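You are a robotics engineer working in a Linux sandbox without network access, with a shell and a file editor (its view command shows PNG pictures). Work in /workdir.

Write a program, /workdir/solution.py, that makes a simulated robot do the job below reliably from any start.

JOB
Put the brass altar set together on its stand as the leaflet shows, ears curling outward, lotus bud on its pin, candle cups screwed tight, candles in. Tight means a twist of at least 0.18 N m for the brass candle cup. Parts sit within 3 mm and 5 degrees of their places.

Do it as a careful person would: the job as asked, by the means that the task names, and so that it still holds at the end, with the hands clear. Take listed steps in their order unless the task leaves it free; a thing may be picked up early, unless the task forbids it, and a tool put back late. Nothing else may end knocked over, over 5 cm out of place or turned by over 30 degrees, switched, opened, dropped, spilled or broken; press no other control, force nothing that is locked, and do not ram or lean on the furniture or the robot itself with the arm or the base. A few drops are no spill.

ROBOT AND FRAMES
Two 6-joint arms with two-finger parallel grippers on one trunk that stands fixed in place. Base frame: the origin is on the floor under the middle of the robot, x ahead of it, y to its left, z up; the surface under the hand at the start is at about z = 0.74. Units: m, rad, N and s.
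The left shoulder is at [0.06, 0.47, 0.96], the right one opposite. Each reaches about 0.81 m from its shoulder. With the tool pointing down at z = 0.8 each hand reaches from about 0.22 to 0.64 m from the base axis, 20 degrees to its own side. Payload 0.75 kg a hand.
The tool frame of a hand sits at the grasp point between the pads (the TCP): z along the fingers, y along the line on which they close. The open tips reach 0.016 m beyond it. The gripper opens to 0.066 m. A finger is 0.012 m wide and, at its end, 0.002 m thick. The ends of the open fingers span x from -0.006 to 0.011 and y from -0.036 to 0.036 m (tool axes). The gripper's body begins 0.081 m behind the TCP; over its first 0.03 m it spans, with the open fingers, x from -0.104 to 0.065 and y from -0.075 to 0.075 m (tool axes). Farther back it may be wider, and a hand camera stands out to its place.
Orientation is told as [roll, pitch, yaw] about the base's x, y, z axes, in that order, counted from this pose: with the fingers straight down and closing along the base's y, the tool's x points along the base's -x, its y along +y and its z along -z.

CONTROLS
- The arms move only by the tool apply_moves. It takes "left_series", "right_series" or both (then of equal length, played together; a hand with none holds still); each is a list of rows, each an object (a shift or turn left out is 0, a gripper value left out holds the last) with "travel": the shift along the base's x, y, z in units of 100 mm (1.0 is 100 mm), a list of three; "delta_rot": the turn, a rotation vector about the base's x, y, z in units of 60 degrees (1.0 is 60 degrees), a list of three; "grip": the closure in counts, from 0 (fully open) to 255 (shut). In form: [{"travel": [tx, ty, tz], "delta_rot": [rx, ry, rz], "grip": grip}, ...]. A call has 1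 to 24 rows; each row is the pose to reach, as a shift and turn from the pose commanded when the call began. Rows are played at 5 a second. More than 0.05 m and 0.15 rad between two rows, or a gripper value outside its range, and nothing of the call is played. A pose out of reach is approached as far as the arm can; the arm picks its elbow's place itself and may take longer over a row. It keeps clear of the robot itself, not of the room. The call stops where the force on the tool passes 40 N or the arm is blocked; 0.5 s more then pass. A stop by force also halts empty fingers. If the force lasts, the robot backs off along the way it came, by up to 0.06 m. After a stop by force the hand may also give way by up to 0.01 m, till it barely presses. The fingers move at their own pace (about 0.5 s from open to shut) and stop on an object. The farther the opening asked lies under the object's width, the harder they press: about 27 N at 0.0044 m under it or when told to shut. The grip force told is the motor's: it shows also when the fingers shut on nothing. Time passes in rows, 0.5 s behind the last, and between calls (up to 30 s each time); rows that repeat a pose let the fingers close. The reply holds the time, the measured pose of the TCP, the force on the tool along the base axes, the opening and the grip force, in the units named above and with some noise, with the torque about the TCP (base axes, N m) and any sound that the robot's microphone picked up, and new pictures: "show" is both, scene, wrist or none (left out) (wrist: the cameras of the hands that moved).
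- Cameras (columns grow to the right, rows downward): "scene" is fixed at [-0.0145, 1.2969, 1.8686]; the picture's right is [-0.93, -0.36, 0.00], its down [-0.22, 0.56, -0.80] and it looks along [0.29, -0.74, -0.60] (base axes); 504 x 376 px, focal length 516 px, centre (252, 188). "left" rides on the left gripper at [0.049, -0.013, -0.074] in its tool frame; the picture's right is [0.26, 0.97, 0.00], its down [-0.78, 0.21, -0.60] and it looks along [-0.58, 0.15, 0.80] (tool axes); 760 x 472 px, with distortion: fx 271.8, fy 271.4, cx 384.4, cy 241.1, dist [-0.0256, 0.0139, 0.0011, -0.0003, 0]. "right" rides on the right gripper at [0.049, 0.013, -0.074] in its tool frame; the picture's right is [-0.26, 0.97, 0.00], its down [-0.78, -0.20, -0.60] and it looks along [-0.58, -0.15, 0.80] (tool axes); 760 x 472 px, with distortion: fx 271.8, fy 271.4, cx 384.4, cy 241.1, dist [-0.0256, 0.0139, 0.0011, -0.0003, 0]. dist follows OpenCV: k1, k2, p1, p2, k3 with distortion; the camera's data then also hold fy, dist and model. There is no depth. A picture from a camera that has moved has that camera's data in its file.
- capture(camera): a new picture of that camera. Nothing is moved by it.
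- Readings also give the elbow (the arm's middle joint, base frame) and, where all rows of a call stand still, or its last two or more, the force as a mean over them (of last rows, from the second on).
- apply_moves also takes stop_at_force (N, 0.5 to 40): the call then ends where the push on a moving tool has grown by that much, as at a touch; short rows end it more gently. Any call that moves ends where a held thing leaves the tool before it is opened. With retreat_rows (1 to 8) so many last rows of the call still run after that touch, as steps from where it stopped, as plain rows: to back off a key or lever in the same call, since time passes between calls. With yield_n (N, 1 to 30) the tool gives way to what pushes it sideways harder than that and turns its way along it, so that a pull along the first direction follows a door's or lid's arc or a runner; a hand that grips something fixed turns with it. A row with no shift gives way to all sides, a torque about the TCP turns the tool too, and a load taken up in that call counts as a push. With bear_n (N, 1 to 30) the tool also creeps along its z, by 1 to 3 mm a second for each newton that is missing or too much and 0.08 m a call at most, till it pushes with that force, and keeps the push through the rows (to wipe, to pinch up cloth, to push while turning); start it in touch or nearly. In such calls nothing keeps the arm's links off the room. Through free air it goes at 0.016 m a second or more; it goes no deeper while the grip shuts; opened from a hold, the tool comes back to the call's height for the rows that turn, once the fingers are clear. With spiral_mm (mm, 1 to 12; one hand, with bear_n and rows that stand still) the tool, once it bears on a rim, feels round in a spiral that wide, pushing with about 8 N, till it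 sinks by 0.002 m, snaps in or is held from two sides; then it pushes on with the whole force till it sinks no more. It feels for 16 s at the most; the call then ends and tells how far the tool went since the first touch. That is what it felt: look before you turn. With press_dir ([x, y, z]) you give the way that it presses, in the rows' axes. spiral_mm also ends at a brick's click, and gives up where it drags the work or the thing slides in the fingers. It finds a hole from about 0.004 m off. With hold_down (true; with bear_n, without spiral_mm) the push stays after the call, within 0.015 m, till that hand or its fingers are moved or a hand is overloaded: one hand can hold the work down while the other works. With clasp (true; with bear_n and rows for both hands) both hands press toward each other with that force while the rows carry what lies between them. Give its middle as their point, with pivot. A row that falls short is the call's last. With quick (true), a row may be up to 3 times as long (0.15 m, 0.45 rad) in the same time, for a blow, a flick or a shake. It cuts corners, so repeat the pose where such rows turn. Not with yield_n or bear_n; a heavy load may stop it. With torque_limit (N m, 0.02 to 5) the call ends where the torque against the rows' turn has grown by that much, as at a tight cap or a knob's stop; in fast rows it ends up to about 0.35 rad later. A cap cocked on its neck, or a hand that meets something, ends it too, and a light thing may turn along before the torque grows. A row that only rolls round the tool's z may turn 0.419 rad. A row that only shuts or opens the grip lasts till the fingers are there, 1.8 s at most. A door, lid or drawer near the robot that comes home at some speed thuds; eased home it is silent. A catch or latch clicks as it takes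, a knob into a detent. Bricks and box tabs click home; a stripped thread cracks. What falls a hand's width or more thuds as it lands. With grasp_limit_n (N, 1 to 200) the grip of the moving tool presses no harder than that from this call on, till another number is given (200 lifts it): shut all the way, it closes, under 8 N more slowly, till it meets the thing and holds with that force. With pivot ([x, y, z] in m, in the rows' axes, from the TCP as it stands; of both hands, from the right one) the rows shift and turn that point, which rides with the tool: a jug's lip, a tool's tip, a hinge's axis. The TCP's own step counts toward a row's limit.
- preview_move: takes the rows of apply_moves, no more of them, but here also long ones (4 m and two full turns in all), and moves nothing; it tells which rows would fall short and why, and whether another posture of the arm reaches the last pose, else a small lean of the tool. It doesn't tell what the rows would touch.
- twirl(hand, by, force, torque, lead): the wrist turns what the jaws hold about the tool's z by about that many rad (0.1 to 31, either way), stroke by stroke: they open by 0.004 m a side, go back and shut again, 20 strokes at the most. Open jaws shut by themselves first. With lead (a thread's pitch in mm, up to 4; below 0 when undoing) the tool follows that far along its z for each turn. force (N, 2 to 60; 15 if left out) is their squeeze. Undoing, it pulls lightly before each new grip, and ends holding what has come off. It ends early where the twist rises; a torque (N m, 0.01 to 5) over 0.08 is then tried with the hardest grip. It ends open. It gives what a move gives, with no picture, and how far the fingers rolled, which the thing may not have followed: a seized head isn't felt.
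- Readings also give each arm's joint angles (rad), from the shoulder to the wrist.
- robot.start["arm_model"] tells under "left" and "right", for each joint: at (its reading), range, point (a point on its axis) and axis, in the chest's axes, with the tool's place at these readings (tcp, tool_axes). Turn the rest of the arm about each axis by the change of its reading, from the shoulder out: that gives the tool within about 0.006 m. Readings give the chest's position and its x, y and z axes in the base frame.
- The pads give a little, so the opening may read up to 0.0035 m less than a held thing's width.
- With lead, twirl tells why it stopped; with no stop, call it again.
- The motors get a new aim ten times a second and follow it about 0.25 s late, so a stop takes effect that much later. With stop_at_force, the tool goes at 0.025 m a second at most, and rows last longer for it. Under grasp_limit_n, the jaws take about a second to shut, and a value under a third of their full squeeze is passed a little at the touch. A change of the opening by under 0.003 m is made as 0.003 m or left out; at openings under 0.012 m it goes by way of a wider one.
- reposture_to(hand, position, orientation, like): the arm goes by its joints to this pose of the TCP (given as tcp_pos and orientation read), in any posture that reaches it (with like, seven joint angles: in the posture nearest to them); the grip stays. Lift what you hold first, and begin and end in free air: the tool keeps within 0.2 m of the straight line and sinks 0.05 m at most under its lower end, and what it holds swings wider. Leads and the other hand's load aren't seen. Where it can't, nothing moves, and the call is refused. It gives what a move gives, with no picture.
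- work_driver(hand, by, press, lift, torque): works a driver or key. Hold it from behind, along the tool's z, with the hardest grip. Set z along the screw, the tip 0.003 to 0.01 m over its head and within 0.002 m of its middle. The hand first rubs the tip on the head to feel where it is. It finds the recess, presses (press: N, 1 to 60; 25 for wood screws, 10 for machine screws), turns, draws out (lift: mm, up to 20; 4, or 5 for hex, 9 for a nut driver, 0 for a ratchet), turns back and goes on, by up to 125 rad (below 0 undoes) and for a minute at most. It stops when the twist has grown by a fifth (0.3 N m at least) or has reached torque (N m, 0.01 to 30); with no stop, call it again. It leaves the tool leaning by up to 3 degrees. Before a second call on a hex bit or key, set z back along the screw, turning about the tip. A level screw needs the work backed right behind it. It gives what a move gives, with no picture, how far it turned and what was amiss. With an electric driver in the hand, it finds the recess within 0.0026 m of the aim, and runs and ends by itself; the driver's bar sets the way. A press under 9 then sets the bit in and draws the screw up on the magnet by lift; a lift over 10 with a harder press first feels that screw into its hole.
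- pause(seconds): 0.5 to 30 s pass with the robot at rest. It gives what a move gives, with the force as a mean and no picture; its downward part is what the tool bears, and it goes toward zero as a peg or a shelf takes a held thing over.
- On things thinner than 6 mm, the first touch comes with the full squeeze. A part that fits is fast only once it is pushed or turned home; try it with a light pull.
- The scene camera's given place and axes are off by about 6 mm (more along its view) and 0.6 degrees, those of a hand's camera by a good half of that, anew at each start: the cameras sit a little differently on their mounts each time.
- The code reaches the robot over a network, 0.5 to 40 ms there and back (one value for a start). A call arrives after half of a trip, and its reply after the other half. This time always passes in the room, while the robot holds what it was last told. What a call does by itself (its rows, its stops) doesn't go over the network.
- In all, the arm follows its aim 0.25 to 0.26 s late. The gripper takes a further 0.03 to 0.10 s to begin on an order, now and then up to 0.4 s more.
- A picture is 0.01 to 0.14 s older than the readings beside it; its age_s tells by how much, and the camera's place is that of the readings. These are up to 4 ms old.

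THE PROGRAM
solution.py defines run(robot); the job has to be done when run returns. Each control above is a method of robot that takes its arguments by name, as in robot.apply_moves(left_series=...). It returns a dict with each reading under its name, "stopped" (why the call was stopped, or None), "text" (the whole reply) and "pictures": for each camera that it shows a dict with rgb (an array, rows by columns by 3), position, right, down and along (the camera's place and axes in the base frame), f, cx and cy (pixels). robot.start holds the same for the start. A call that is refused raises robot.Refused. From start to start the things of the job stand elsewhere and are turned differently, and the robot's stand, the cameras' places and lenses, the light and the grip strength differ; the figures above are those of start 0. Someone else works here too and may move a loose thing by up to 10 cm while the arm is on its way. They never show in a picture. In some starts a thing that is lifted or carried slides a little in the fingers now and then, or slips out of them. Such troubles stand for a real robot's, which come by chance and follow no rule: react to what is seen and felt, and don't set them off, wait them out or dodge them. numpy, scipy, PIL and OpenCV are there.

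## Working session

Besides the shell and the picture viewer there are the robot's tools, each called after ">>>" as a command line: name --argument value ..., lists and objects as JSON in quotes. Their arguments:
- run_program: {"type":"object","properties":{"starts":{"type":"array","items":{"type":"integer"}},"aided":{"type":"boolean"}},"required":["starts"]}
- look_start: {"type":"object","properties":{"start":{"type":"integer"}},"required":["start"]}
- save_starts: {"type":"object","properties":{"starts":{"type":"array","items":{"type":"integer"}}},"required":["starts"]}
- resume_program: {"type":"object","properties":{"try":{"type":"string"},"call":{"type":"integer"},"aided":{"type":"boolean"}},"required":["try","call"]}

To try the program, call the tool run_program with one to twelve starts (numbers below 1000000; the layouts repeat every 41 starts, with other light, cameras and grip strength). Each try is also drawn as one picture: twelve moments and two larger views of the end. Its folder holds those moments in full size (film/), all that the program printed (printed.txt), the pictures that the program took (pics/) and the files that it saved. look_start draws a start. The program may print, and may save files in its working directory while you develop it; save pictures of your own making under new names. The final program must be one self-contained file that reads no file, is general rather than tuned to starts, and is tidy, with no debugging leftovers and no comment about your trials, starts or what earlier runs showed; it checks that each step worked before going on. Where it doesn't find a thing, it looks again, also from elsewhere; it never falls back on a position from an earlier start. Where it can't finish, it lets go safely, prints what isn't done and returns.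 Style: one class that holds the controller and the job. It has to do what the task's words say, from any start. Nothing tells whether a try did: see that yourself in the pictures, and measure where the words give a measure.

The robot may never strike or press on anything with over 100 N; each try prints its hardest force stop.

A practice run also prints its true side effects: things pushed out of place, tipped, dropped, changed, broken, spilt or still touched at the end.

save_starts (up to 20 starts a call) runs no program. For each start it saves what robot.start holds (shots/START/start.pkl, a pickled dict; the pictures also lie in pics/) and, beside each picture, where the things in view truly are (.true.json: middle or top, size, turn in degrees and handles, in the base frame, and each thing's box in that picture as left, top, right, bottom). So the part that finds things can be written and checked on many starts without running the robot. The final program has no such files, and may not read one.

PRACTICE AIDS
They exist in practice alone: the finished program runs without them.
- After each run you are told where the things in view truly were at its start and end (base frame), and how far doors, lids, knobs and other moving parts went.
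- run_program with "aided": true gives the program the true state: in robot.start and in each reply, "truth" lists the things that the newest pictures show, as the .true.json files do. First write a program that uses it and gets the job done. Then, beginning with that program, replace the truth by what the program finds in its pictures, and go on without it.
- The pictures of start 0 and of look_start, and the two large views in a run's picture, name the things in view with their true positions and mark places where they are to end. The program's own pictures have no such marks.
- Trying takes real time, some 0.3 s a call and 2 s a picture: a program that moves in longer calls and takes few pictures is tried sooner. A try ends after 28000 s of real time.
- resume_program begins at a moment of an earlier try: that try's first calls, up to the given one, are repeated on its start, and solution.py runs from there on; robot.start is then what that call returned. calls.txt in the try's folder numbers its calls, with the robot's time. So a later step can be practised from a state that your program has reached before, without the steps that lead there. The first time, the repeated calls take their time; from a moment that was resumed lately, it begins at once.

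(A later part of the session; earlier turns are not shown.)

```bash
cd /workdir && cat src/d_grasps.py src/h_motion.py
```

```text
# ---------------------------------------------------------------- grasps and the room that a hand needs

ORDER = ('bell', 'vase', 'pan', 'neck', 'cup', 'pot', 'ear', 'lid', 'bud', 'candle')
STACK = {'bell': 36, 'vase': 66, 'pan': 111, 'neck': 126, 'cup': 150}
MOUNTS = {  # what a part sits on, its places along that, its height over it, and how deep it goes in (mm)
    **{kind: ('stand', (-ROD_SPAN, ROD_SPAN), height, ROD_TOP - height) for kind, height in STACK.items()},
    'pot': ('stand', (0,), 30, 8.8), 'ear': ('pot', (-SOCKET_SPAN, SOCKET_SPAN), SOCKET_TOP, EAR_PEG),
    'lid': ('pot', (0,), 67, 7), 'bud': ('lid', (0,), 39.4, 10.6), 'candle': ('cup', (0,), 16, 18)}
WEIGHTS = dict(zip(ORDER, (2.9, 1.9, 1.9, 0.6, 1.1, 5.3, 0.7, 2.5, 0.9, 0.1)))
ROUND_GRIPS = {  # heights of the TCP over the part's foot, the best first, and the part's width (mm)
    'bell': ((21, 34), 46), 'vase': ((33, 39, 48), 34), 'pan': ((21.5,), 58), 'neck': ((21, 27), 24),
    'cup': ((22, 32), 31), 'bud': ((24, 29), 27), 'candle': ((50,), 13), 'lid': ((51,), 22)}
BACK_OFF, LIFT, HOVER, BERTH = 55 * MM, 45 * MM, 20 * MM, 31 * MM
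ROUTE_STEPS = np.array([1.5, 1.5, 2, 4, 4, 8]) * DEG
FULL_SQUEEZE, WAX_SQUEEZE = 200, 14
UNFIT, RELAY_COST, TIGHT, OPEN, ROUNDS, STEPS = 100.0, 7.0, 0.18, 0.066, 6, 36
PARK = np.array([0, -15, 100, 0, 75, 0]) * DEG
TOUR = (  # the left tool's place, tilt, inward heading and roll for each picture of the table; mirrored for the right
    (0.37, 0.17, 1, -20, -20, -10), (0.33, 0.24, 1, -15, 30, 0), (0.39, 0.28, 1, -25, 40, -10),
    (0.35, 0.21, 1, -25, 80, -10), (0.48, 0.27, 1, -20, 70, 10), (0.48, 0.25, 1, -25, 90, -30),
    (0.44, 0.40, 1, -15, 60, -30), (0.40, 0.28, 1.02, 25, 55, 0))
PAD = np.array([2, 0, 9.5])
STEP_UNITS = np.repeat([MM, DEG], 3)
IN_HAND = np.array([1.5, 0.6, 1.5, 1, 3, 1.5]) * STEP_UNITS
CREEP = np.array([0.5, 0.2, 0.5, 0.3, 1.5, 0.3]) * STEP_UNITS
SLIDE = np.array([5, 1, 5, 4, 14, 4]) * STEP_UNITS
SEARCH = np.array([(x, y, 0, 0, 0, yaw) for x, y, yaw in (
    (0, 0, 0), (0, 0, 0), (0, 0, 4), (0, 0, -4), (1.5, 0, 0), (-1.5, 0, 0), (0, 1.5, 0), (0, -1.5, 0))]) * STEP_UNITS


def mounts(kind):
    """The poses that parts of a kind have on what they sit on."""
    _, places, height, _ = MOUNTS[kind]
    return [upright(x * MM, 0, height * MM, np.pi * (x < 0)) for x in places]


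def pad_grasp(point, closing, approach, pad=PAD):
    """The tool pose that lays a point of the pads, given in mm, on a point of a part."""
    axes = np.c_[np.cross(closing, approach), closing, approach]
    return frame((point - axes @ pad) * MM, axes)


def make_grasps(kind):
    """Tool poses in the part's frame, with the part's width and a dislike for each."""
    grasps = []
    if kind in ROUND_GRIPS:
        heights, width = ROUND_GRIPS[kind]
        tilts = np.array([0, 12, 22, 30, 37, 44, 51, 58] + [68, 78] * (kind == 'candle')) * DEG
        headings = np.arange(0, 180, 15 if kind == 'lid' else 180) * DEG
        for height, tilt, heading in itertools.product(heights, tilts, headings):
            ahead = 7 * np.sin(tilt) - 2 * np.cos(tilt)
            pose = upright(0, 0, 0, heading) @ frame(np.array([-ahead, 0, height]) * MM, pointing(tilt, 0))
            grasps.append((pose, width, (tilt - 40 * DEG) ** 2 + 2 * heights.index(height)))
    elif kind == 'pot':
        for tilt in np.arange(-40, 41, 10) * DEG:
            _, closing, approach = pointing(tilt, 0).T
            grasps.append((pad_grasp(np.array([0, 0, 57]), closing, approach, (2, 0, 12)), 55, tilt ** 2))
        for tilt, side in itertools.product(np.arange(0, 41, 10) * DEG, (-1, 1)):
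            _, closing, approach = pointing(tilt, side * np.pi / 2).T
            point = np.array([46.6, side * 10 * np.sin(tilt), 55 + 7 * np.sin(tilt)])
            grasps.append((pad_grasp(point, closing, approach, (2, 0, 12)), 21, 2.5))
    else:
        normal, along, side = euler('Y', 23 * DEG)[:, 0], euler('Y', 23 * DEG)[:, 2], np.array([0, 1, 0])
        for sign, angle in itertools.product((-1, 1), np.arange(-105, 106, 15) * DEG):
            approach = np.sin(angle) * side - np.cos(angle) * along
            inset = np.sign(angle) * 4.5 * abs(np.sin(2 * angle))
            grasps.append((pad_grasp(np.array([4.8, -inset, 18.1]), sign * normal, approach), 11, 0.3))
            if abs(angle) < 70 * DEG:
                pose = pad_grasp(np.array([4.8, 0, 18.1]), sign * side, pointing(angle, 0)[:, 2])
                curl_hides_peg = pose[0, 0] > 0
                grasps.append((pose, 16, 0.3 * angle ** 2 + 2 * curl_hides_peg))
    poses, widths, dislikes = map(np.array, zip(*grasps))
    yaws = np.arange(0, 360, 7.5 if kind in TURNED else 360 if kind == 'ear' else 180) * DEG
    return Record(poses=poses, widths=widths * MM, dislikes=dislikes, turns=upright(0, 0, 0, yaws))


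def hand_spheres():
    """Spheres that fill the shut hand: centres, radii, and the side to which each moves as the hand opens."""
    spheres = []
    for z, side in itertools.product((14.5, 10, 5, 0, -7, -15, -25, -37, -51, -68), (-1, 1)):
        radius = min(1.2 + 0.17 * (15 - z), 10)
        low, high = max(-4 - 0.34 * (15 - z), -27) + radius, min(9 + 0.22 * (15 - z), 25) - radius
        spheres += [(x, side * (radius + 0.099 * (15 - z)), z, radius, side) for x in np.linspace(low, high, 3)]
    spheres += [(0, y, -98, 24, 0) for y in (-56, -28, 0, 28, 56)]
    spheres += [(x, y, z, radius, 0) for y in (-12, 12)
                for x, z, radius in ((48, -92, 24), (24, -100, 24), (-40, -112, 25), (-80, -113, 28))]
    spheres += [(0, 0, z, 45, 0) for z in (-135, -170, -205)]
    spheres = np.array(spheres, float)
    return Record(centres=spheres[:, :3] * MM, radii=spheres[:, 3] * MM, sides=spheres[:, 4])


HAND = hand_spheres()


def arm_spheres(arm, q, openings):
    """Centres and radii of spheres on the hand and the forearm."""
    tools = true_pose(arm, q)
    centres = HAND.centres + np.multiply.outer(np.multiply.outer(openings, HAND.sides), [0, 0.5, 0])
    wrist = tools[..., :3, 3] - arm.hand * tools[..., :3, 2]
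    fore = euler('ZY', q[..., 0], q[..., 1] + q[..., 2])[..., 2]
    forearm = wrist[..., None, :] - fore[..., None, :] * np.array([0.05, 0.1, 0.16])[:, None]
    return np.concatenate([carry(tools, centres), forearm], -2), np.r_[HAND.radii, [0.04] * 3]


def clearances(centres, radii, obstacles, far=0.03):
    """For each obstacle, the least distance of each set of spheres from it, up to `far`."""
    gaps = []
    for shape, pose in obstacles:
        points = (centres - pose[:3, 3]) @ pose[:3, :3]
        low, high = shape.corners.min(0), shape.corners.max(0)
        near = (abs(points - (low + high) / 2) < (high - low) / 2 + radii[:, None] + far).all(-1)
        distance = np.full(near.shape, np.inf)
        distance[near] = distance_to(shape, points[near])
        gaps.append(np.minimum((distance - radii).min(-1), far))
    return np.array(gaps)


def strain(arm, q, weight):
    """How awkward joint paths (paths, waypoints, joints) are for straight moves; UNFIT where they can't be done."""
    bend, pitch = q[..., 2] - arm.crank, abs(q[..., 4])
    margin = np.minimum(q - arm.limits[0], arm.limits[1] - q).min(-1)
    unfit = ((bend < 16 * DEG) | (bend > 150 * DEG) | (pitch < 12 * DEG) | (margin < 0)).any(-1)
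    unfit |= (abs(np.diff(q[..., 3::2], axis=-2)) > 55 * DEG).any((-2, -1))
    cost = (np.maximum(50 * DEG - bend, 0) / (25 * DEG)) ** 2 + (np.maximum(bend - 120 * DEG, 0) / (20 * DEG)) ** 2
    cost += (np.maximum(30 * DEG - pitch, 0) / (14 * DEG)) ** 2 + 0.1 * (q[..., 3] ** 2 + q[..., 5] ** 2)
    cost += (np.maximum(8 * DEG - margin, 0) / (7 * DEG)) ** 2
    return np.where(unfit, UNFIT, cost.max(-1) + np.interp(overload(arm, q, weight).max(-1), (-0.4, 0.2, 3), (0, 1.5, 4)))


def handling_path(tools, away, rise):
    """The waypoints of a grasp or a release: along `away` while empty, straight up and down while loaded."""
    empty = [shifted(tools, share * BACK_OFF * away) for share in (1, 0.45, 0)]
    return np.stack(empty + [shifted(tools, share * rise * UP) for share in (0.3, 0.65, 1)], -3)


def stations(arm, goal):
    """Joint readings that a way to `goal` may lead through: over and beside the straight way, or easing the shoulder."""
    line = np.linspace(arm.q, goal, 3)
    poses = true_pose(arm, line)
    ends = poses[::2, 2, 3]
    shifts = np.array([(x, y, z) for x, y in ((0, 0), (0.1, 0), (-0.1, 0), (0, 0.1), (0, -0.1))
                       for z in (*ends, 0.87, 0.94, 1.01, 1.08) if z >= ends.min()])
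    q = joints_for(arm, shifted(poses, shifts[:, None] - poses[:, :3, 3] * UP), line).reshape(-1, 6)
    if overload(arm, arm.q, arm.weight) > 0:
        eased = arm.q + lattice((15, 15), (0, 1), (30, 10), (0, 1), (90, 18), (0, 1)) * DEG
        eased = eased[(eased[:, 2] < arm.q[2]) & ((overload(arm, eased, arm.weight) < 0) | (eased[:, 4] == arm.q[4]))]
        q = np.vstack([q, eased])
    return q[((q > arm.limits[0] + 3 * DEG) & (q < arm.limits[1])).all(1) & (q[:, 2] > arm.crank + 8 * DEG)]


def open_for(width):
    return np.minimum(width + 16 * MM, OPEN)

    # ------------------------------------------------------------ moving an arm

    def read(self, reply):
        self.reply = reply
        for arm in self.arms:
            arm.opening = reply[arm.side + '_opening']
            self.locate(arm, read_arm(arm, reply)[0])

    def halted(self, arm):
        """Tells whether the last call was stopped, and takes the aim back if so."""
        if self.reply['stopped']:
            arm.aim = arm.q + joint_lags(arm, arm.q)[0]
            if arm.held and 'left the tool' in self.reply['stopped']:
                raise RuntimeError(f'the {arm.held.kind} has slipped')
        return bool(self.reply['stopped'])

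    def play(self, arm, aims, grip=None, **options):
        """Sends joint aims as rows; tells whether they all ran."""
        aims = np.reshape(aims, (-1, 6))
        stride = gap(forward(arm, aims), forward(arm, np.vstack([arm.aim, aims[:-1]])))
        counts = np.maximum(norm(stride[:, :3], axis=1) / 0.04, norm(stride[:, 3:], axis=1) / 0.12).astype(int) + 1
        aims = np.vstack([np.linspace(a, b, n + 1)[1:] for a, b, n in zip([arm.aim, *aims], aims, counts)])
        for part in np.array_split(aims, (len(aims) + 23) // 24):
            rows = [dict(travel=(step[:3] * 10).tolist(), delta_rot=(step[3:] / (60 * DEG)).tolist(),
                         **({} if grip is None else dict(grip=int(grip))))
                    for step in gap(forward(arm, part), forward(arm, arm.aim))]
            self.read(self.robot.apply_moves(**{arm.side + '_series': rows}, **options))
            arm.aim = part[-1]
            if self.halted(arm) or 'out of reach' in self.reply['text']:
                return False
        return True

    def lead(self, arm, path):
        """Aims that lie ahead of a joint path by each joint's friction and sag, and the joints' last senses."""
        sense = np.clip(np.diff(np.vstack([arm.q, path]), axis=0) * len(path) / (0.08 * DEG), -1, 1)
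        sag, friction = joint_lags(arm, path)
        return np.clip(path + sag + sense * friction, *arm.limits), sense[-1]

    def learn_lags(self, arm, miss, sense, moved):
        """Kalman update of each joint's sag and friction beyond the model, from how far it fell short of its goal."""
        arm.lag_spread += LAG_DOUBT[:, None] ** 2 * np.diag([1, 0.3]) * (0.02 + min(moved, 1))
        rows = np.c_[np.ones(6), sense]
        gain = (arm.lag_spread * rows[:, None]).sum(2)
        total = (gain * rows).sum(1) + joint_lags(arm, arm.q)[1] ** 2 * (0.1 + 2 * (1 - abs(sense)))
        change = gain * (np.clip(miss, -DEG, DEG) / total)[:, None]
        arm.lags = np.clip(arm.lags + change, -3 * LAG_DOUBT, 3 * LAG_DOUBT)
        arm.lag_spread -= gain[:, :, None] * gain[:, None] / total[:, None, None]

    def load(self, arm, thing):
        """Notes what the hand holds; what was learnt of the lags under another load no longer holds."""
        arm.held, arm.weight = thing, WEIGHTS[thing.kind] if thing else 0.0
        arm.lags, arm.lag_spread = np.zeros((6, 2)), LAG_DOUBT[:, None] ** 2 * np.eye(2)

    def swing(self, arm, q):
        """Goes to joint readings by the joints; a swing that is refused is made in short ones, or in rows."""
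        moved, ((aim,), sense) = norm(q - arm.q), self.lead(arm, q[None])
        pose, like = forward(arm, aim), np.zeros(7)
        like[arm.index] = aim * arm.sense
        try:
            self.read(self.robot.reposture_to(
                hand=arm.side, position=pose[:3, 3].tolist(), like=like.tolist(),
                orientation=Rotation.from_matrix(pose[:3, :3] @ pointing(0, 0).T).as_euler('xyz').tolist()))
        except self.robot.Refused:
            if moved > 12 * DEG:
                for via in np.linspace(arm.q, q, 4)[1:]:
                    self.swing(arm, via)
                return
            self.play(arm, np.linspace(arm.aim, aim, 7)[1:])
            aim = inverse(arm, pose, arm.q)
        arm.aim = aim
        if self.halted(arm):
            raise RuntimeError(f'the {arm.side} arm has met something')
        self.learn_lags(arm, q - arm.q, sense, moved)

    def follow(self, arm, poses, free=True):
        """Leads the tool through true poses; where it is free of contact, the joints' lags are learnt."""
        path = sparing_joints(arm, poses)
        moved, (aims, sense) = norm(path[-1] - arm.q), self.lead(arm, path)
        ran = self.play(arm, aims)
        if ran and free:
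            self.learn_lags(arm, path[-1] - arm.q, sense, moved)
        return ran

    def glide(self, arm, goal, free=True):
        way = gap(goal, arm.local)
        count = int(max(norm(way[:3]) / 0.01, norm(way[3:]) / 0.08)) + 1
        return self.follow(arm, nudged(arm.local, np.linspace(0, way, count + 1)[1:]), free)

    def settle(self, arm, goal):
        for _ in range(3):
            self.glide(arm, goal)
            if norm(gap(goal, arm.local)[:3]) < 1.2 * MM:
                break

    def travel(self, arm, goal):
        """Goes to joint readings round everything, in swings short enough to stay near the straight line."""
        for q in self.route(arm, goal):
            for via in np.linspace(arm.q, q, int(abs(q - arm.q).max() / (50 * DEG)) + 2)[1:]:
                self.swing(arm, via)

    def park(self, arms):
        for arm in arms:
            if abs(arm.q - PARK).max() > 5 * DEG:
                self.travel(arm, PARK)

    def make_way(self, arm):
        self.park([other for other in self.arms if other is not arm])

    def grip(self, arm, opening, squeeze=FULL_SQUEEZE):
        self.play(arm, [arm.aim] * 2, grip=255 * (1 - opening / OPEN), grasp_limit_n=squeeze)
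```

```bash
cd /workdir && cat src/i_work.py src/j_job.py
```

```text
    # ------------------------------------------------------------ looking

    def snap(self, arm):
        self.play(arm, arm.aim, show='wrist')
        return self.take_view(arm)

    def look(self, arm, target, slack=None):
        """Corrects the estimate with a new picture; tells whether the target shows where it is thought to be."""
        view = self.snap(arm)
        for thing in sorted(self.things, key=lambda thing: -thing.shape.radius):
            if thing is not target and norm(place_of(thing)[:3, 3] - view.pose[:3, 3]) < 0.4:
                self.observe(view, thing)
        return self.observe(view, target, 0.27, slack).taken

    def tour(self, arm):
        """Pictures of the table from all round; each survey takes them from other places."""
        side, views = np.sign(arm.shoulder[1]), []
        shift = 0.025 * np.array([np.sin(2 * self.surveys), np.sin(4 * self.surveys), min(self.surveys, 1)])
        self.make_way(arm)
        for x, y, z, tilt, heading, roll in TOUR:
            axes = pointing(tilt * DEG, -side * heading * DEG, -side * roll * DEG)
            self.travel(arm, inverse(arm, frame(shift + (x, side * y, z), axes)))
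            if arm.opening < OPEN - 3 * MM:
                self.grip(arm, OPEN)
            views.append(self.snap(arm))
        return views

    def survey(self):
        """Finds the stand and all loose things anew; the first time, also the cameras' places and the table."""
        views = [self.snap(arm) for arm in self.arms]
        views += [view for arm in self.arms for view in self.tour(arm)]
        self.things = [thing for thing in self.things if thing.done]
        for arm in [] if self.surveys else self.arms:
            self.calibrate_camera(arm, [view for view in views if view.arm is arm])
        self.find_stand(views)
        self.find_parts(views)
        self.refine(views)
        if not self.surveys:
            self.map_table(views)
        self.surveys += 1
        self.read(self.reply)

    # ------------------------------------------------------------ taking and leaving parts

    def approach(self, arm, thing, path, width):
        """Brings the open fingers round a thing, along a path that is corrected by looking; tells the last pose."""
        self.make_way(arm)
        self.travel(arm, joints_for(arm, path[0], joints_for(arm, path[2])))
        self.grip(arm, open_for(width))
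        path = inv(place_of(thing)) @ path
        for waypoint in path[:2]:
            self.glide(arm, place_of(thing) @ waypoint)
            if not thing.done:
                self.loosen(thing, doubt(1.5, 0, 0, 1.5))
            if not self.look(arm, thing):
                raise RuntimeError(f'the {thing.kind} is not where it was')
        self.glide(arm, place_of(thing) @ shifted(path[2], 0.3 * gap(path[1], path[2])[:3]))
        self.settle(arm, place_of(thing) @ path[2])
        return path[2]

    def pick(self, move):
        arm, thing, grasps = move.arm, move.thing, self.grasps[move.thing.kind]
        width = grasps.widths[move.grasp]
        grasp = self.approach(arm, thing, move.path, width)
        self.grip(arm, 0, WAX_SQUEEZE if thing.kind == 'candle' else FULL_SQUEEZE)
        if arm.opening < 0.4 * width:
            raise RuntimeError(f'the fingers missed the {thing.kind}')
        hold = inv(arm.local) @ place_of(thing)
        hold[1, 3] -= (hold @ grasp)[1, 3]
        self.restate(thing, arm.local @ hold, IN_HAND, arm)
        self.load(arm, thing)
        start = arm.local
        for share in (0.4, 1):
            self.glide(arm, shifted(start, share * LIFT * UP), free=share == 1)
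        self.check_hold(arm)

    def check_hold(self, arm):
        self.loosen(arm.held, CREEP)
        if arm.opening < 3 * MM or not self.look(arm, arm.held, SLIDE):
            raise RuntimeError(f'the {arm.held.kind} has slipped')

    def lower(self, arm, goal, depth):
        """Lowers the held part from just over its seat's mouth until it meets something; tells the height left."""
        give = SOFTNESS @ (gravity_torques(arm, arm.q, 1) - gravity_torques(arm, arm.q)) ** 2
        lag = 3.5 * MM + give * (3.5 + WEIGHTS[arm.held.kind] / 2)
        height = left = depth + 3 * MM
        while True:
            sliding = height > 14 * MM and left < depth - 6 * MM
            height -= 8 * MM if sliding else 3 * MM
            self.glide(arm, goal(height), free=False)
            left = arm.local[2, 3] - goal(0)[2, 3]
            if left - height > lag + 3 * MM * sliding or height < -lag - 2 * MM:
                return left

    def release_path(self, arm, seat):
        """The cost and the tool's path for leaving the held part at a seat."""
        thing = arm.held
        hold = Record(poses=inv(thing.local)[None], widths=np.array([arm.opening]), turns=self.grasps[thing.kind].turns)
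        (cost,), (path,) = self.handlings(arm, thing, place_of(seat), seat.depth + HOVER, hold)
        return cost, path

    def insert(self, arm, seat, rest):
        """Brings the held part to its seat, feeling round a little if it lands beside it; tells whether it went in."""
        for offset in SEARCH:
            def goal(height):
                return shifted(nudged(place_of(seat) @ rest, offset), height * UP) @ inv(arm.held.local)

            self.glide(arm, goal(seat.depth + 10 * MM))
            self.check_hold(arm)
            self.settle(arm, goal(seat.depth + 3 * MM))
            self.lower(arm, goal, seat.depth)
            self.look(arm, arm.held, SLIDE)
            if gap(place_of(arm.held), place_of(seat))[2] < np.clip(seat.depth / 2, 3.5 * MM, 7 * MM):
                return True
        self.glide(arm, goal(seat.depth + HOVER))
        return False

    def put(self, arm, seat):
        thing, (cost, path) = arm.held, self.release_path(arm, seat)
        if cost >= UNFIT:
            raise RuntimeError(f'the {thing.kind} sits badly in the fingers')
        rest = inv(place_of(seat)) @ path[2] @ thing.local
        self.travel(arm, joints_for(arm, path[5], joints_for(arm, path[2])))
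        self.check_hold(arm)
        if not self.insert(arm, seat, rest):
            raise RuntimeError(f'the {thing.kind} does not go in')
        self.let_go(arm, seat.parent, gap(path[0], path[2])[:3])
        if not self.look(arm, thing, doubt(5, 5, 8, 8)):
            raise RuntimeError(f'the {thing.kind} is not where it was left')
        if seat.final:
            self.confirm(thing, seat)

    def confirm(self, thing, seat):
        """Counts a part as in place if it sits close to its seat; any other is taken up again."""
        pose, wanted = place_of(thing), place_of(seat)
        thing.done, thing.seat = norm(gap(pose, wanted)[:3]) < 4.5 * MM and pose[2, 2] > np.cos(7 * DEG), seat
        if thing.done and thing.kind in STACK:
            self.restate(thing, wanted, doubt(0.2, 3 if thing.kind == 'cup' else 0.3, 0.3), seat.parent)

    def let_go(self, arm, parent, away):
        thing = arm.held
        self.load(arm, None)
        self.glide(arm, arm.local, free=False)
        self.restate(thing, place_of(thing), doubt(1.5, 2, 3, 0.1 if thing.kind in TURNED else 3), parent)
        self.grip(arm, open_for(arm.opening))
        start = arm.local
        for share in (0.45, 1):
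            self.glide(arm, shifted(start, share * away))

    def set_aside(self, arm):
        """Sets whatever the hand still holds down on a free spot of the table."""
        thing = arm.held
        if arm.opening < 3 * MM:
            return self.load(arm, None)
        ways = rests(thing.kind)[::3]
        level = ways[:, 2, :3] @ place_of(thing)[2, :3]
        halts = [Record(parent=None, local=shifted(rest, spot), depth=0.015)
                 for spot in self.free_spots(thing)[:24] for rest in ways[level > level.max() - 0.5]]
        _, path = min((self.release_path(arm, halt) for halt in halts),
                      key=lambda way: way[0] + abs(joints_for(arm, way[1][2], arm.q) - arm.q).max())
        self.travel(arm, joints_for(arm, path[5], joints_for(arm, path[2])))
        self.lower(arm, lambda height: shifted(path[2], height * UP), 0.025)
        self.let_go(arm, None, gap(path[0], path[2])[:3])

    # ------------------------------------------------------------ screwing

    def wind(self, stroke, start, end):
        """Turns the tool about the cup's axis from one angle of the stroke to another; tells the twist then felt."""
        arm, angles = stroke.arm, np.linspace(start, end, int(abs(end - start) / 0.11) + 2)[1:]
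        self.follow(arm, upright(*place_of(stroke.cup)[:3, 3], angles) @ stroke.hold, free=end > start)
        return self.reply[arm.side + '_torque'] @ arm.local[:3, 2] / arm.local[2, 2]

    def screw(self, cup):
        """Runs a cup down its thread stroke by stroke, in small steps once the twist rises, until it is tight."""
        stroke, width = self.best_stroke(cup), self.grasps['cup'].widths[0]
        arm, angle, turned, strained, twists = stroke.arm, 0.0, 0.0, 0.0, [0.04]
        self.approach(arm, cup, stroke.path, width)
        while turned < 7 * 2 * np.pi and cup.twist < 1.5 * TIGHT and (cup.twist < 1.15 * TIGHT or strained < 60 * DEG):
            if turned == 0 or angle < 3 * DEG - stroke.half:
                self.grip(arm, open_for(width))
                self.wind(stroke, angle, stroke.half)
                self.grip(arm, 0)
                angle = stroke.half
            rising = max(twists[-3:]) - np.median(twists) > 0.07
            step = min((7 if rising else 28) * DEG, angle + stroke.half)
            twists.append(self.wind(stroke, angle, angle - step))
            angle, turned, strained = angle - step, turned + step, (strained + step) * rising
            cup.twist = max(twists[-8:]) - np.median(twists) if turned > 2 * np.pi else 0.0
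        self.grip(arm, open_for(width))
        self.wind(stroke, angle, 0)
        self.glide(arm, stroke.path[0])
        self.loosen(self.stand, doubt(3, 0, 0, 1.2))
        self.restate(cup, place_of(cup.seat), doubt(0.2, 1.5, 0.3), self.stand)
        self.look(arm, cup)

    # ------------------------------------------------------------ the whole job

    def make(self, move):
        self.pick(move)
        self.put(move.arm, move.seat)

    def step(self):
        """Takes the leaflet's next step; tells whether there was one."""
        for kind in ORDER:
            for cup in self.mounted(kind):
                if kind == 'cup' and cup.twist < TIGHT:
                    self.screw(cup)
                    return True
            if self.seats(kind):
                self.make(self.next_move(kind))
                return True
        return False

    def clear_hands(self):
        for arm in self.arms:
            if arm.held:
                self.set_aside(arm)
            if self.reply[arm.side + '_finger_force'] > 3:
                self.grip(arm, open_for(arm.opening))

    def assemble(self):
        """Works through the leaflet; after any trouble it frees the hands, looks at the table anew and goes on."""
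        for attempt in range(ROUNDS + 1):
            try:
                self.clear_hands()
                if attempt < ROUNDS:
                    self.survey()
                    loose = [thing for thing in self.things if thing.kind in ORDER and not thing.done]
                    for move in filter(None, map(self.early_move, loose)):
                        self.make(move)
                    for _ in range(STEPS):
                        if not self.step():
                            break
                self.park(self.arms)
                break
            except (RuntimeError, self.robot.Refused) as trouble:
                print('Trouble:', trouble)
        missing = [kind for kind in ORDER if len(self.mounted(kind)) < (1 if kind in ('pot', 'lid', 'bud') else 2)]
        loose = ['cup not tight' for cup in self.mounted('cup') if cup.twist < TIGHT]
        undone = [f'{kind} not in its place' for kind in missing] + loose
        print('Not done: ' + ', '.join(undone) + '.' if undone else 'The altar set stands complete.')


def run(robot):
    AltarJob(robot).assemble()
```

```bash
cd /workdir && cat src/g_plan.py src/e_estimate.py
```

```text
    # ------------------------------------------------------------ planning

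    def finished(self, kind):
        """The poses that the parts of a kind have in the finished set."""
        if kind == 'stand':
            return [place_of(self.stand)]
        return [pose @ local for pose in self.finished(MOUNTS[kind][0]) for local in mounts(kind)]

    def obstacles(self, without=(), built=()):
        """What stands in the way, with the kinds in `built` thought of as already in their places."""
        return (self.scenery([*without, *(thing for thing in self.things if thing.kind in built)]) + self.fixtures
                + [(self.shapes[kind], pose) for kind in built for pose in self.finished(kind)])

    def path_costs(self, arm, paths, openings, obstacles, weight=0.0):
        """Costs of straight paths (paths, waypoints) of the tool."""
        key = joints_for(arm, paths[:, paths.shape[1] // 2])
        q = joints_for(arm, paths, key[:, None])
        costs = strain(arm, q, weight)
        fit = costs < UNFIT
        if fit.any():
            centres, radii = arm_spheres(arm, q[fit], np.broadcast_to(openings, q.shape[:2])[fit])
            gaps = clearances(centres, radii, obstacles, 0.015).min(-1)
            blocked = (gaps < 0.5 * MM).any(0) | ((centres[..., 2] - radii).min((1, 2)) < TABLE)
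            costs[fit] = np.where(blocked, UNFIT, costs[fit] + 2 * ((1 - gaps / 0.015) ** 3).sum(0))
        return costs

    def handlings(self, arm, thing, pose, rise, grasps=None, built=()):
        """For each grasp, the least cost of taking or leaving the thing at a pose, and the tool's path for it."""
        grasps = grasps or self.grasps[thing.kind]
        tools = pose @ grasps.turns[:, None] @ grasps.poses
        aways = [-tools[..., :3, 2]] + [pose[:3, 2]] * (thing.kind != 'ear')
        paths = np.concatenate([handling_path(tools, away, rise) for away in aways])
        widths = np.tile(grasps.widths, len(paths))[:, None]
        costs = self.path_costs(arm, paths.reshape(-1, 6, 4, 4), np.where(np.arange(6) < 3, open_for(widths), widths),
                                self.obstacles([thing], built), WEIGHTS[thing.kind]).reshape(paths.shape[:2])
        costs[len(tools):] += 0.3
        return costs.min(0), paths[costs.argmin(0), np.arange(costs.shape[1])]

    def mounted(self, kind):
        return [thing for thing in self.things if thing.kind == kind and thing.done]

    def seats(self, kind):
        """The free places for parts of a kind, each on its parent, with the depth to which a part goes in."""
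        seats = [Record(parent=parent, local=local, depth=MOUNTS[kind][3] * MM, final=True)
                 for parent in self.mounted(MOUNTS[kind][0]) for local in mounts(kind)]
        return [seat for seat in seats
                if all(norm(gap(place_of(thing), place_of(seat))[:3]) > 0.02 for thing in self.mounted(kind))]

    def best_move(self, thing, takes, seat):
        """The cheapest way to bring a thing to a seat in one grasp, given each arm's ways to take it."""
        moves = [Record(cost=UNFIT)]
        for arm, (costs, paths) in takes:
            if costs.min() < UNFIT:
                leave = self.handlings(arm, thing, place_of(seat), seat.depth + HOVER)[0]
                total = costs + leave + self.grasps[thing.kind].dislikes
                i = total.argmin()
                moves.append(Record(cost=total[i], thing=thing, arm=arm, grasp=i, path=paths[i], seat=seat))
        return min(moves, key=cost_of)

    def takes(self, thing, pose, built=()):
        return [(arm, self.handlings(arm, thing, pose, LIFT, built=built)) for arm in self.arms]

    def free_spots(self, thing):
        """Places on the table with room for the thing, the roomiest and best within reach of both arms first."""
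        spots = self.table[(self.table[:, 0] < 0.66) & (abs(self.table[:, 1]) < 0.4)]
        width = norm(thing.shape.corners[:, :2], axis=1).max() if thing.kind != 'ear' else 0.04
        room = clearances(spots[:, None] + (TABLE + 0.015) * UP, np.array([width]), self.obstacles([thing]), 0.05).min(0)
        reach = np.max([norm(spots[:, :2] - arm.shoulder[:2], axis=1) for arm in self.arms], 0)
        chosen = []
        for i in np.argsort(reach - 2 * room):
            if room[i] > 0.01 and all(norm(spots[i] - spot) > 0.04 for spot in chosen):
                chosen.append(spots[i])
        return chosen

    def halts(self, thing):
        """Groups of places at which a thing can be set down on its way: the holder's slots, then spots on the table."""
        taken = [place_of(other)[:3, 3] for other in self.things if other.kind == 'ear' and other is not thing]
        for holder in [other for other in self.things if other.kind == 'holder' and thing.kind == 'ear']:
            slots = [Record(parent=holder, local=upright(x * MM, 0, HOLDER_TOP * MM, yaw), depth=EAR_PEG * MM, final=False)
                     for x in SLOTS for yaw in (0, np.pi)]
            yield [slot for slot in slots if all(norm(place_of(slot)[:3, 3] - place) > 0.02 for place in taken)]
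        for spot in self.free_spots(thing)[:40]:
            yield [Record(parent=None, local=shifted(rest, spot), depth=0.0, final=False) for rest in rests(thing.kind)[::3]]

    def best_relay(self, thing, takes, seat=None):
        """The cheapest way to set a thing down where it can be taken anew and, given its seat, brought there."""
        best, dislikes = Record(cost=UNFIT), self.grasps[thing.kind].dislikes
        leaves = [dislikes + (self.handlings(arm, thing, place_of(seat), seat.depth + HOVER)[0] if seat else 0)
                  for arm in self.arms]
        for tried, halts in enumerate(self.halts(thing)):
            if best.cost < 3 + tried / 2:
                break
            for halt in halts:
                ways = self.takes(thing, place_of(halt))
                onward = min((costs + leave).min() for (_, (costs, _)), leave in zip(ways, leaves))
                for (arm, (costs, paths)), (_, (there, _)) in zip(takes, ways):
                    total = costs + there + dislikes + onward
                    i = total.argmin()
                    if total[i] < best.cost:
                        best = Record(cost=total[i], thing=thing, arm=arm, grasp=i, path=paths[i], seat=halt)
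        best.cost += RELAY_COST / 2
        return best

    def next_move(self, kind):
        """Shares the loose parts of a kind out among their seats and tells the best move to make now."""
        parts, seats = [thing for thing in self.things if thing.kind == kind and not thing.done], self.seats(kind)
        if not parts:
            raise RuntimeError(f'the next {kind} does not show')
        takes = [self.takes(part, place_of(part)) for part in parts]
        moves = [[self.best_move(part, ways, seat) for seat in seats] for part, ways in zip(parts, takes)]
        for with_relays in (False, True):
            costs = np.array([[move.cost + 3 * norm(gap(place_of(part), place_of(seat))[:3])
                               for move, seat in zip(row, seats)] for row, part in zip(moves, parts)])
            chosen = [moves[i][j] for i, j in zip(*linear_sum_assignment(costs))]
            if with_relays or max(move.cost for move in chosen) < RELAY_COST:
                break
            moves = [[min(move, self.best_relay(part, ways, seat), key=cost_of) if move.cost > RELAY_COST else move
                      for move, seat in zip(row, seats)] for row, part, ways in zip(moves, parts, takes)]
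        move = min(chosen, key=cost_of)
        if move.cost >= UNFIT:
            raise RuntimeError(f'no way found to bring the next {kind} to its place')
        return move

    def early_move(self, thing):
        """A move that fetches a thing out from where the parts mounted before it would block it; None if not needed."""
        def effort(takes):
            return min((costs + self.grasps[thing.kind].dislikes).min() for _, (costs, _) in takes)

        later = effort(self.takes(thing, place_of(thing), ORDER[:ORDER.index(thing.kind)]))
        if later > RELAY_COST:
            takes = self.takes(thing, place_of(thing))
            if effort(takes) < min(later - RELAY_COST / 2, UNFIT / 2):
                move = self.best_relay(thing, takes)
                return move if move.cost < UNFIT else None

    def best_stroke(self, cup):
        """The arm, the half angle and the middle tool pose of the best stroke about a cup's axis."""
        grasps, strokes, place = self.grasps['cup'], [], place_of(cup)[:3, 3]
        holds = (grasps.turns[:, None] @ grasps.poses[grasps.dislikes < 2]).reshape(-1, 4, 4)
        entries = handling_path(upright(*place) @ holds, -holds[:, :3, 2], 0)[:, :3]
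        for arm, half in itertools.product(self.arms, np.array([110, 80, 60, 42, 30]) * DEG):
            sweeps = upright(*place, np.linspace(half, -half, 7)) @ holds[:, None]
            costs = np.max([self.path_costs(arm, paths, open_for(grasps.widths[0]), self.obstacles([cup]))
                            for paths in (entries, sweeps)], 0) + 3 / half + 5 * norm(holds[:, :2, 2], axis=1)
            i = costs.argmin()
            strokes.append(Record(cost=costs[i], cup=cup, arm=arm, half=half, hold=holds[i], path=entries[i]))
        return min(strokes, key=cost_of)

    def room(self, arm, q):
        """For joint readings: how far the hand and what it holds are from everything, and where a fingertip is."""
        centres, radii = arm_spheres(arm, q, np.full(len(q), arm.opening))
        floor = (centres[..., 2] - radii).min(1)
        if arm.held:
            shape, poses = arm.held.shape, true_pose(arm, q) @ arm.held.local
            centres = np.concatenate([centres, carry(poses, shape.centres)], 1)
            radii = np.r_[radii, norm(shape.halves[:, 1:], axis=1) + shape.halves[:, 0] - shape.halves[:, 1]]
            floor = np.minimum(floor, carry(poses, shape.corners)[..., 2].min(1))
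        gaps = clearances(centres, radii, self.obstacles([arm.held]), BERTH).min(0)
        return np.minimum(gaps, floor - TABLE), centres[:, 0]

    def route(self, arm, goal):
        """Joint waypoints to `goal` that keep clear of everything, and keep a load low for as long as they can."""
        def crowding(q):
            gaps, tips = self.room(arm, q)
            wanted = np.minimum((end_gaps - 2 * MM + 0.15 * norm(tips[:, None] - ends, axis=2)).min(1), BERTH - MM)
            return np.maximum(wanted - gaps, 0) / np.maximum(wanted, 8 * MM)

        nodes = np.vstack([arm.q, goal, stations(arm, goal)])
        end_gaps, ends = self.room(arm, nodes[:2])
        nodes = nodes[crowding(nodes) < 0.3]
        heights = np.maximum(true_pose(arm, nodes)[:, 2, 3] - ends[:, 2].min(), 0) * bool(arm.held)
        costs = (abs(nodes[:, None] - nodes).max(2) + 0.5) * (1 + 12 * (heights[:, None] + heights))
        checked = set()
        while True:
            way, previous = [1], dijkstra(costs, indices=0, return_predecessors=True)[1]
            while way[0]:
                way.insert(0, previous[way[0]])
            legs = set(zip(way, way[1:])) - checked
            if not legs:
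                return nodes[way[1:]]
            for i, j in legs:
                q = np.linspace(nodes[i], nodes[j], int((abs(nodes[j] - nodes[i]) / ROUTE_STEPS).max()) + 2)
                hoisted = (overload(arm, q, arm.weight) > 0).mean() * max(q[0, 1] - q[-1, 1], 0)
                worst = crowding(q).max()
                costs[i, j] += 20 * worst + 200 * worst ** 3 + 8 * hoisted / DEG
            checked |= legs


# ---------------------------------------------------------------- the job

def place_of(member):
    """The pose in the base frame of a member whose own pose is told in its parent's frame."""
    return member.local if member.parent is None else place_of(member.parent) @ member.local


def cost_of(way):
    return way.cost


def doubt(across, up=0.1, lean=0.1, yaw=0.1):
    """Standard deviations of a pose, from mm and degrees."""
    return np.array([across * MM, across * MM, up * MM, lean * DEG, lean * DEG, yaw * DEG])


def leeway(thing, doubts):
    """A root of the covariance that doubts about a thing's pose make; a held thing turns about the pads."""
    held = thing.parent is not None and thing.parent.kind == 'arm'
    return lever((thing.local[:3, 3] - PAD * MM) * held) * doubts


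class AltarJob:
    """Keeps a joint estimate of the arms' errors and the parts' poses, and assembles the set with it."""

    def __init__(self, robot):
        self.robot, self.shapes, self.reply = robot, make_shapes(), robot.start
        self.grasps = {kind: make_grasps(kind) for kind in ORDER}
        self.members, self.things, self.spread = [], [], np.zeros((0, 0))
        self.arms = [self.enrol_arm(side) for side in ('left', 'right')]
        self.stand = self.enrol_thing('stand', upright(0.52, 0, TABLE, np.pi / 2), doubt(30, yaw=6))
        self.stand.done = True
        trunk = [lathe([(95, 0), (95, 260)], *arm.shoulder[:2] / MM) for arm in self.arms]
        self.fixtures = [(make_shape(trunk + [block([(186, 650, 0), (186, 650, 104)])]), upright(0, 0, TABLE))]
        self.surveys = 0
        self.read(robot.start)

    # ------------------------------------------------------------ the estimate

    def enrol(self, doubts, **fields):
        first = len(self.spread)
        self.spread = block_diag(self.spread, np.diag(doubts ** 2))
        self.members.append(Record(slot=slice(first, len(self.spread)), **fields))
        return self.members[-1]

    def enrol_arm(self, side):
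        start = self.robot.start
        arm = self.enrol(ARM_DOUBT, kind='arm', parent=None, errors=np.zeros(len(ARM_DOUBT)),
                         **vars(make_arm(side, start)))
        self.load(arm, None)
        arm.q, pose = read_arm(arm, start)
        arm.aim = arm.q
        arm.camera = self.enrol(doubt(3, 3, 0.25, 0.25), kind='camera', parent=arm,
                                local=inv(pose) @ camera_pose(start['pictures'][side]))
        return arm

    def enrol_thing(self, kind, pose, doubts):
        self.things.append(self.enrol(doubts, kind=kind, shape=self.shapes[kind], parent=None, local=pose, done=False,
                                      twist=0.0))
        return self.things[-1]

    def restate(self, thing, pose, doubts, parent=None):
        """Forgets what was known of a thing's pose; the doubts are told in its parent's axes."""
        thing.parent, thing.local = parent, pose if parent is None else inv(place_of(parent)) @ pose
        self.spread[thing.slot], self.spread[:, thing.slot] = 0, 0
        self.loosen(thing, doubts)

    def locate(self, arm, q):
        """Takes new joint readings; the part of the arm's error that no model explains fades with the distance."""
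        kept = np.exp(-norm(q - arm.q))
        slack = np.arange(len(self.spread))[arm.slot][SLACK]
        self.spread[slack] *= kept
        self.spread[:, slack] *= kept
        self.spread[slack, slack] += (1 - kept ** 2) * ARM_DOUBT[SLACK] ** 2
        arm.errors[SLACK] *= kept
        arm.q, arm.local = q, true_pose(arm, q)
        changed = np.array([true_pose(arm, q, errors) for errors in arm.errors + 1e-5 * np.eye(len(arm.errors))])
        arm.slopes = gap(changed, arm.local).T / 1e-5

    def motion(self, member, point):
        """The step of a member about a point, in base axes, for a unit step of each unknown."""
        slopes = np.zeros((6, len(self.spread)))
        while member is not None:
            pose = place_of(member)
            own = member.slopes if member.kind == 'arm' else np.kron(np.eye(2), (pose @ inv(member.local))[:3, :3])
            slopes[:, member.slot], member = lever(point - pose[:3, 3]) @ own, member.parent
        return slopes

    def correct(self, link, spread, step, information):
        """Kalman update with a fitted step of the six combinations of unknowns in `link`."""
        gain = self.spread @ link.T
        change = gain @ np.linalg.solve(spread, step)
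        self.spread -= gain @ np.linalg.solve(np.eye(6) + information @ spread, information) @ gain.T
        for member in self.members:
            if member.kind == 'arm':
                member.errors += change[member.slot]
                member.local = true_pose(member, member.q)
            else:
                member.local = nudged(member.local, change[member.slot])

    def take_view(self, arm):
        """The arm's newest picture, without the fingers' part of it."""
        view = make_view(self.reply['pictures'][arm.side])
        view.arm, view.q, view.opening = arm, arm.q, arm.opening
        self.mask_fingers(view)
        return view

    def mask_fingers(self, view):
        view.pose = place_of(view.arm.camera)
        covered = silhouette(view, [solid * MM for solid in finger_solids(view.opening)], view.arm.local)
        view.free = cv2.erode(1 - covered, np.ones((7, 7)), borderValue=0).astype(np.float32)

    def scenery(self, without=()):
        return [(thing.shape, place_of(thing)) for thing in self.things if thing not in without]

    def loosen(self, thing, doubts):
        self.spread[thing.slot, thing.slot] += leeway(thing, doubts) @ leeway(thing, doubts).T

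    def measure(self, view, thing, slack=0.0, tries=1):
        """Fits one thing in a view, within the estimate's doubts and any slack beyond them."""
        view.pose, pose = place_of(view.arm.camera), place_of(thing)
        link = self.motion(thing, pose[:3, 3]) - self.motion(view.arm.camera, pose[:3, 3])
        distance, own = norm(pose[:3, 3] - view.pose[:3, 3]), link[:, thing.slot] @ leeway(thing, slack)
        error = np.repeat([0.1 * MM + distance / 1000, 0.2 * MM / thing.shape.radius], 3)
        spread = link @ self.spread @ link.T + np.diag(error ** 2) + own @ own.T
        return Record(link=link, spread=spread, **vars(fit(view, thing.shape, pose, spread, self.scenery([thing]), tries)))

    def observe(self, view, thing, least=0.35, slack=None):
        """Corrects the estimate by one thing if enough of its edges show; with slack, the thing may have moved."""
        found = self.measure(view, thing)
        if slack is not None:
            moved = self.measure(view, thing, slack, 4)
            if moved.support > max(found.support + 0.08, 0.35) and moved.count > 0.6 * found.count:
                self.loosen(thing, slack)
                found = moved
        found.taken = found.support > least and found.surprise < 6
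        if found.taken:
            self.correct(found.link, found.spread, found.step, found.information)
            view.pose = place_of(view.arm.camera)
        return found

    def calibrate_camera(self, arm, views):
        """Finds the camera's place on the hand from the open fingers, which stand still in its pictures."""
        still = np.percentile([view.rgb for view in views], 80, axis=0)
        view = make_view(dict(self.robot.start['pictures'][arm.side], rgb=still))
        view.foreground = np.clip((110 - still[..., 1]) / 60, 0, 1).astype(np.float32)
        fingers = make_shape(finger_solids(views[0].opening)[:4], rim_only=True)
        view.arm = arm
        return self.observe(view, self.enrol(doubt(0.1), kind='fingers', shape=fingers, parent=arm, local=frame()))
```

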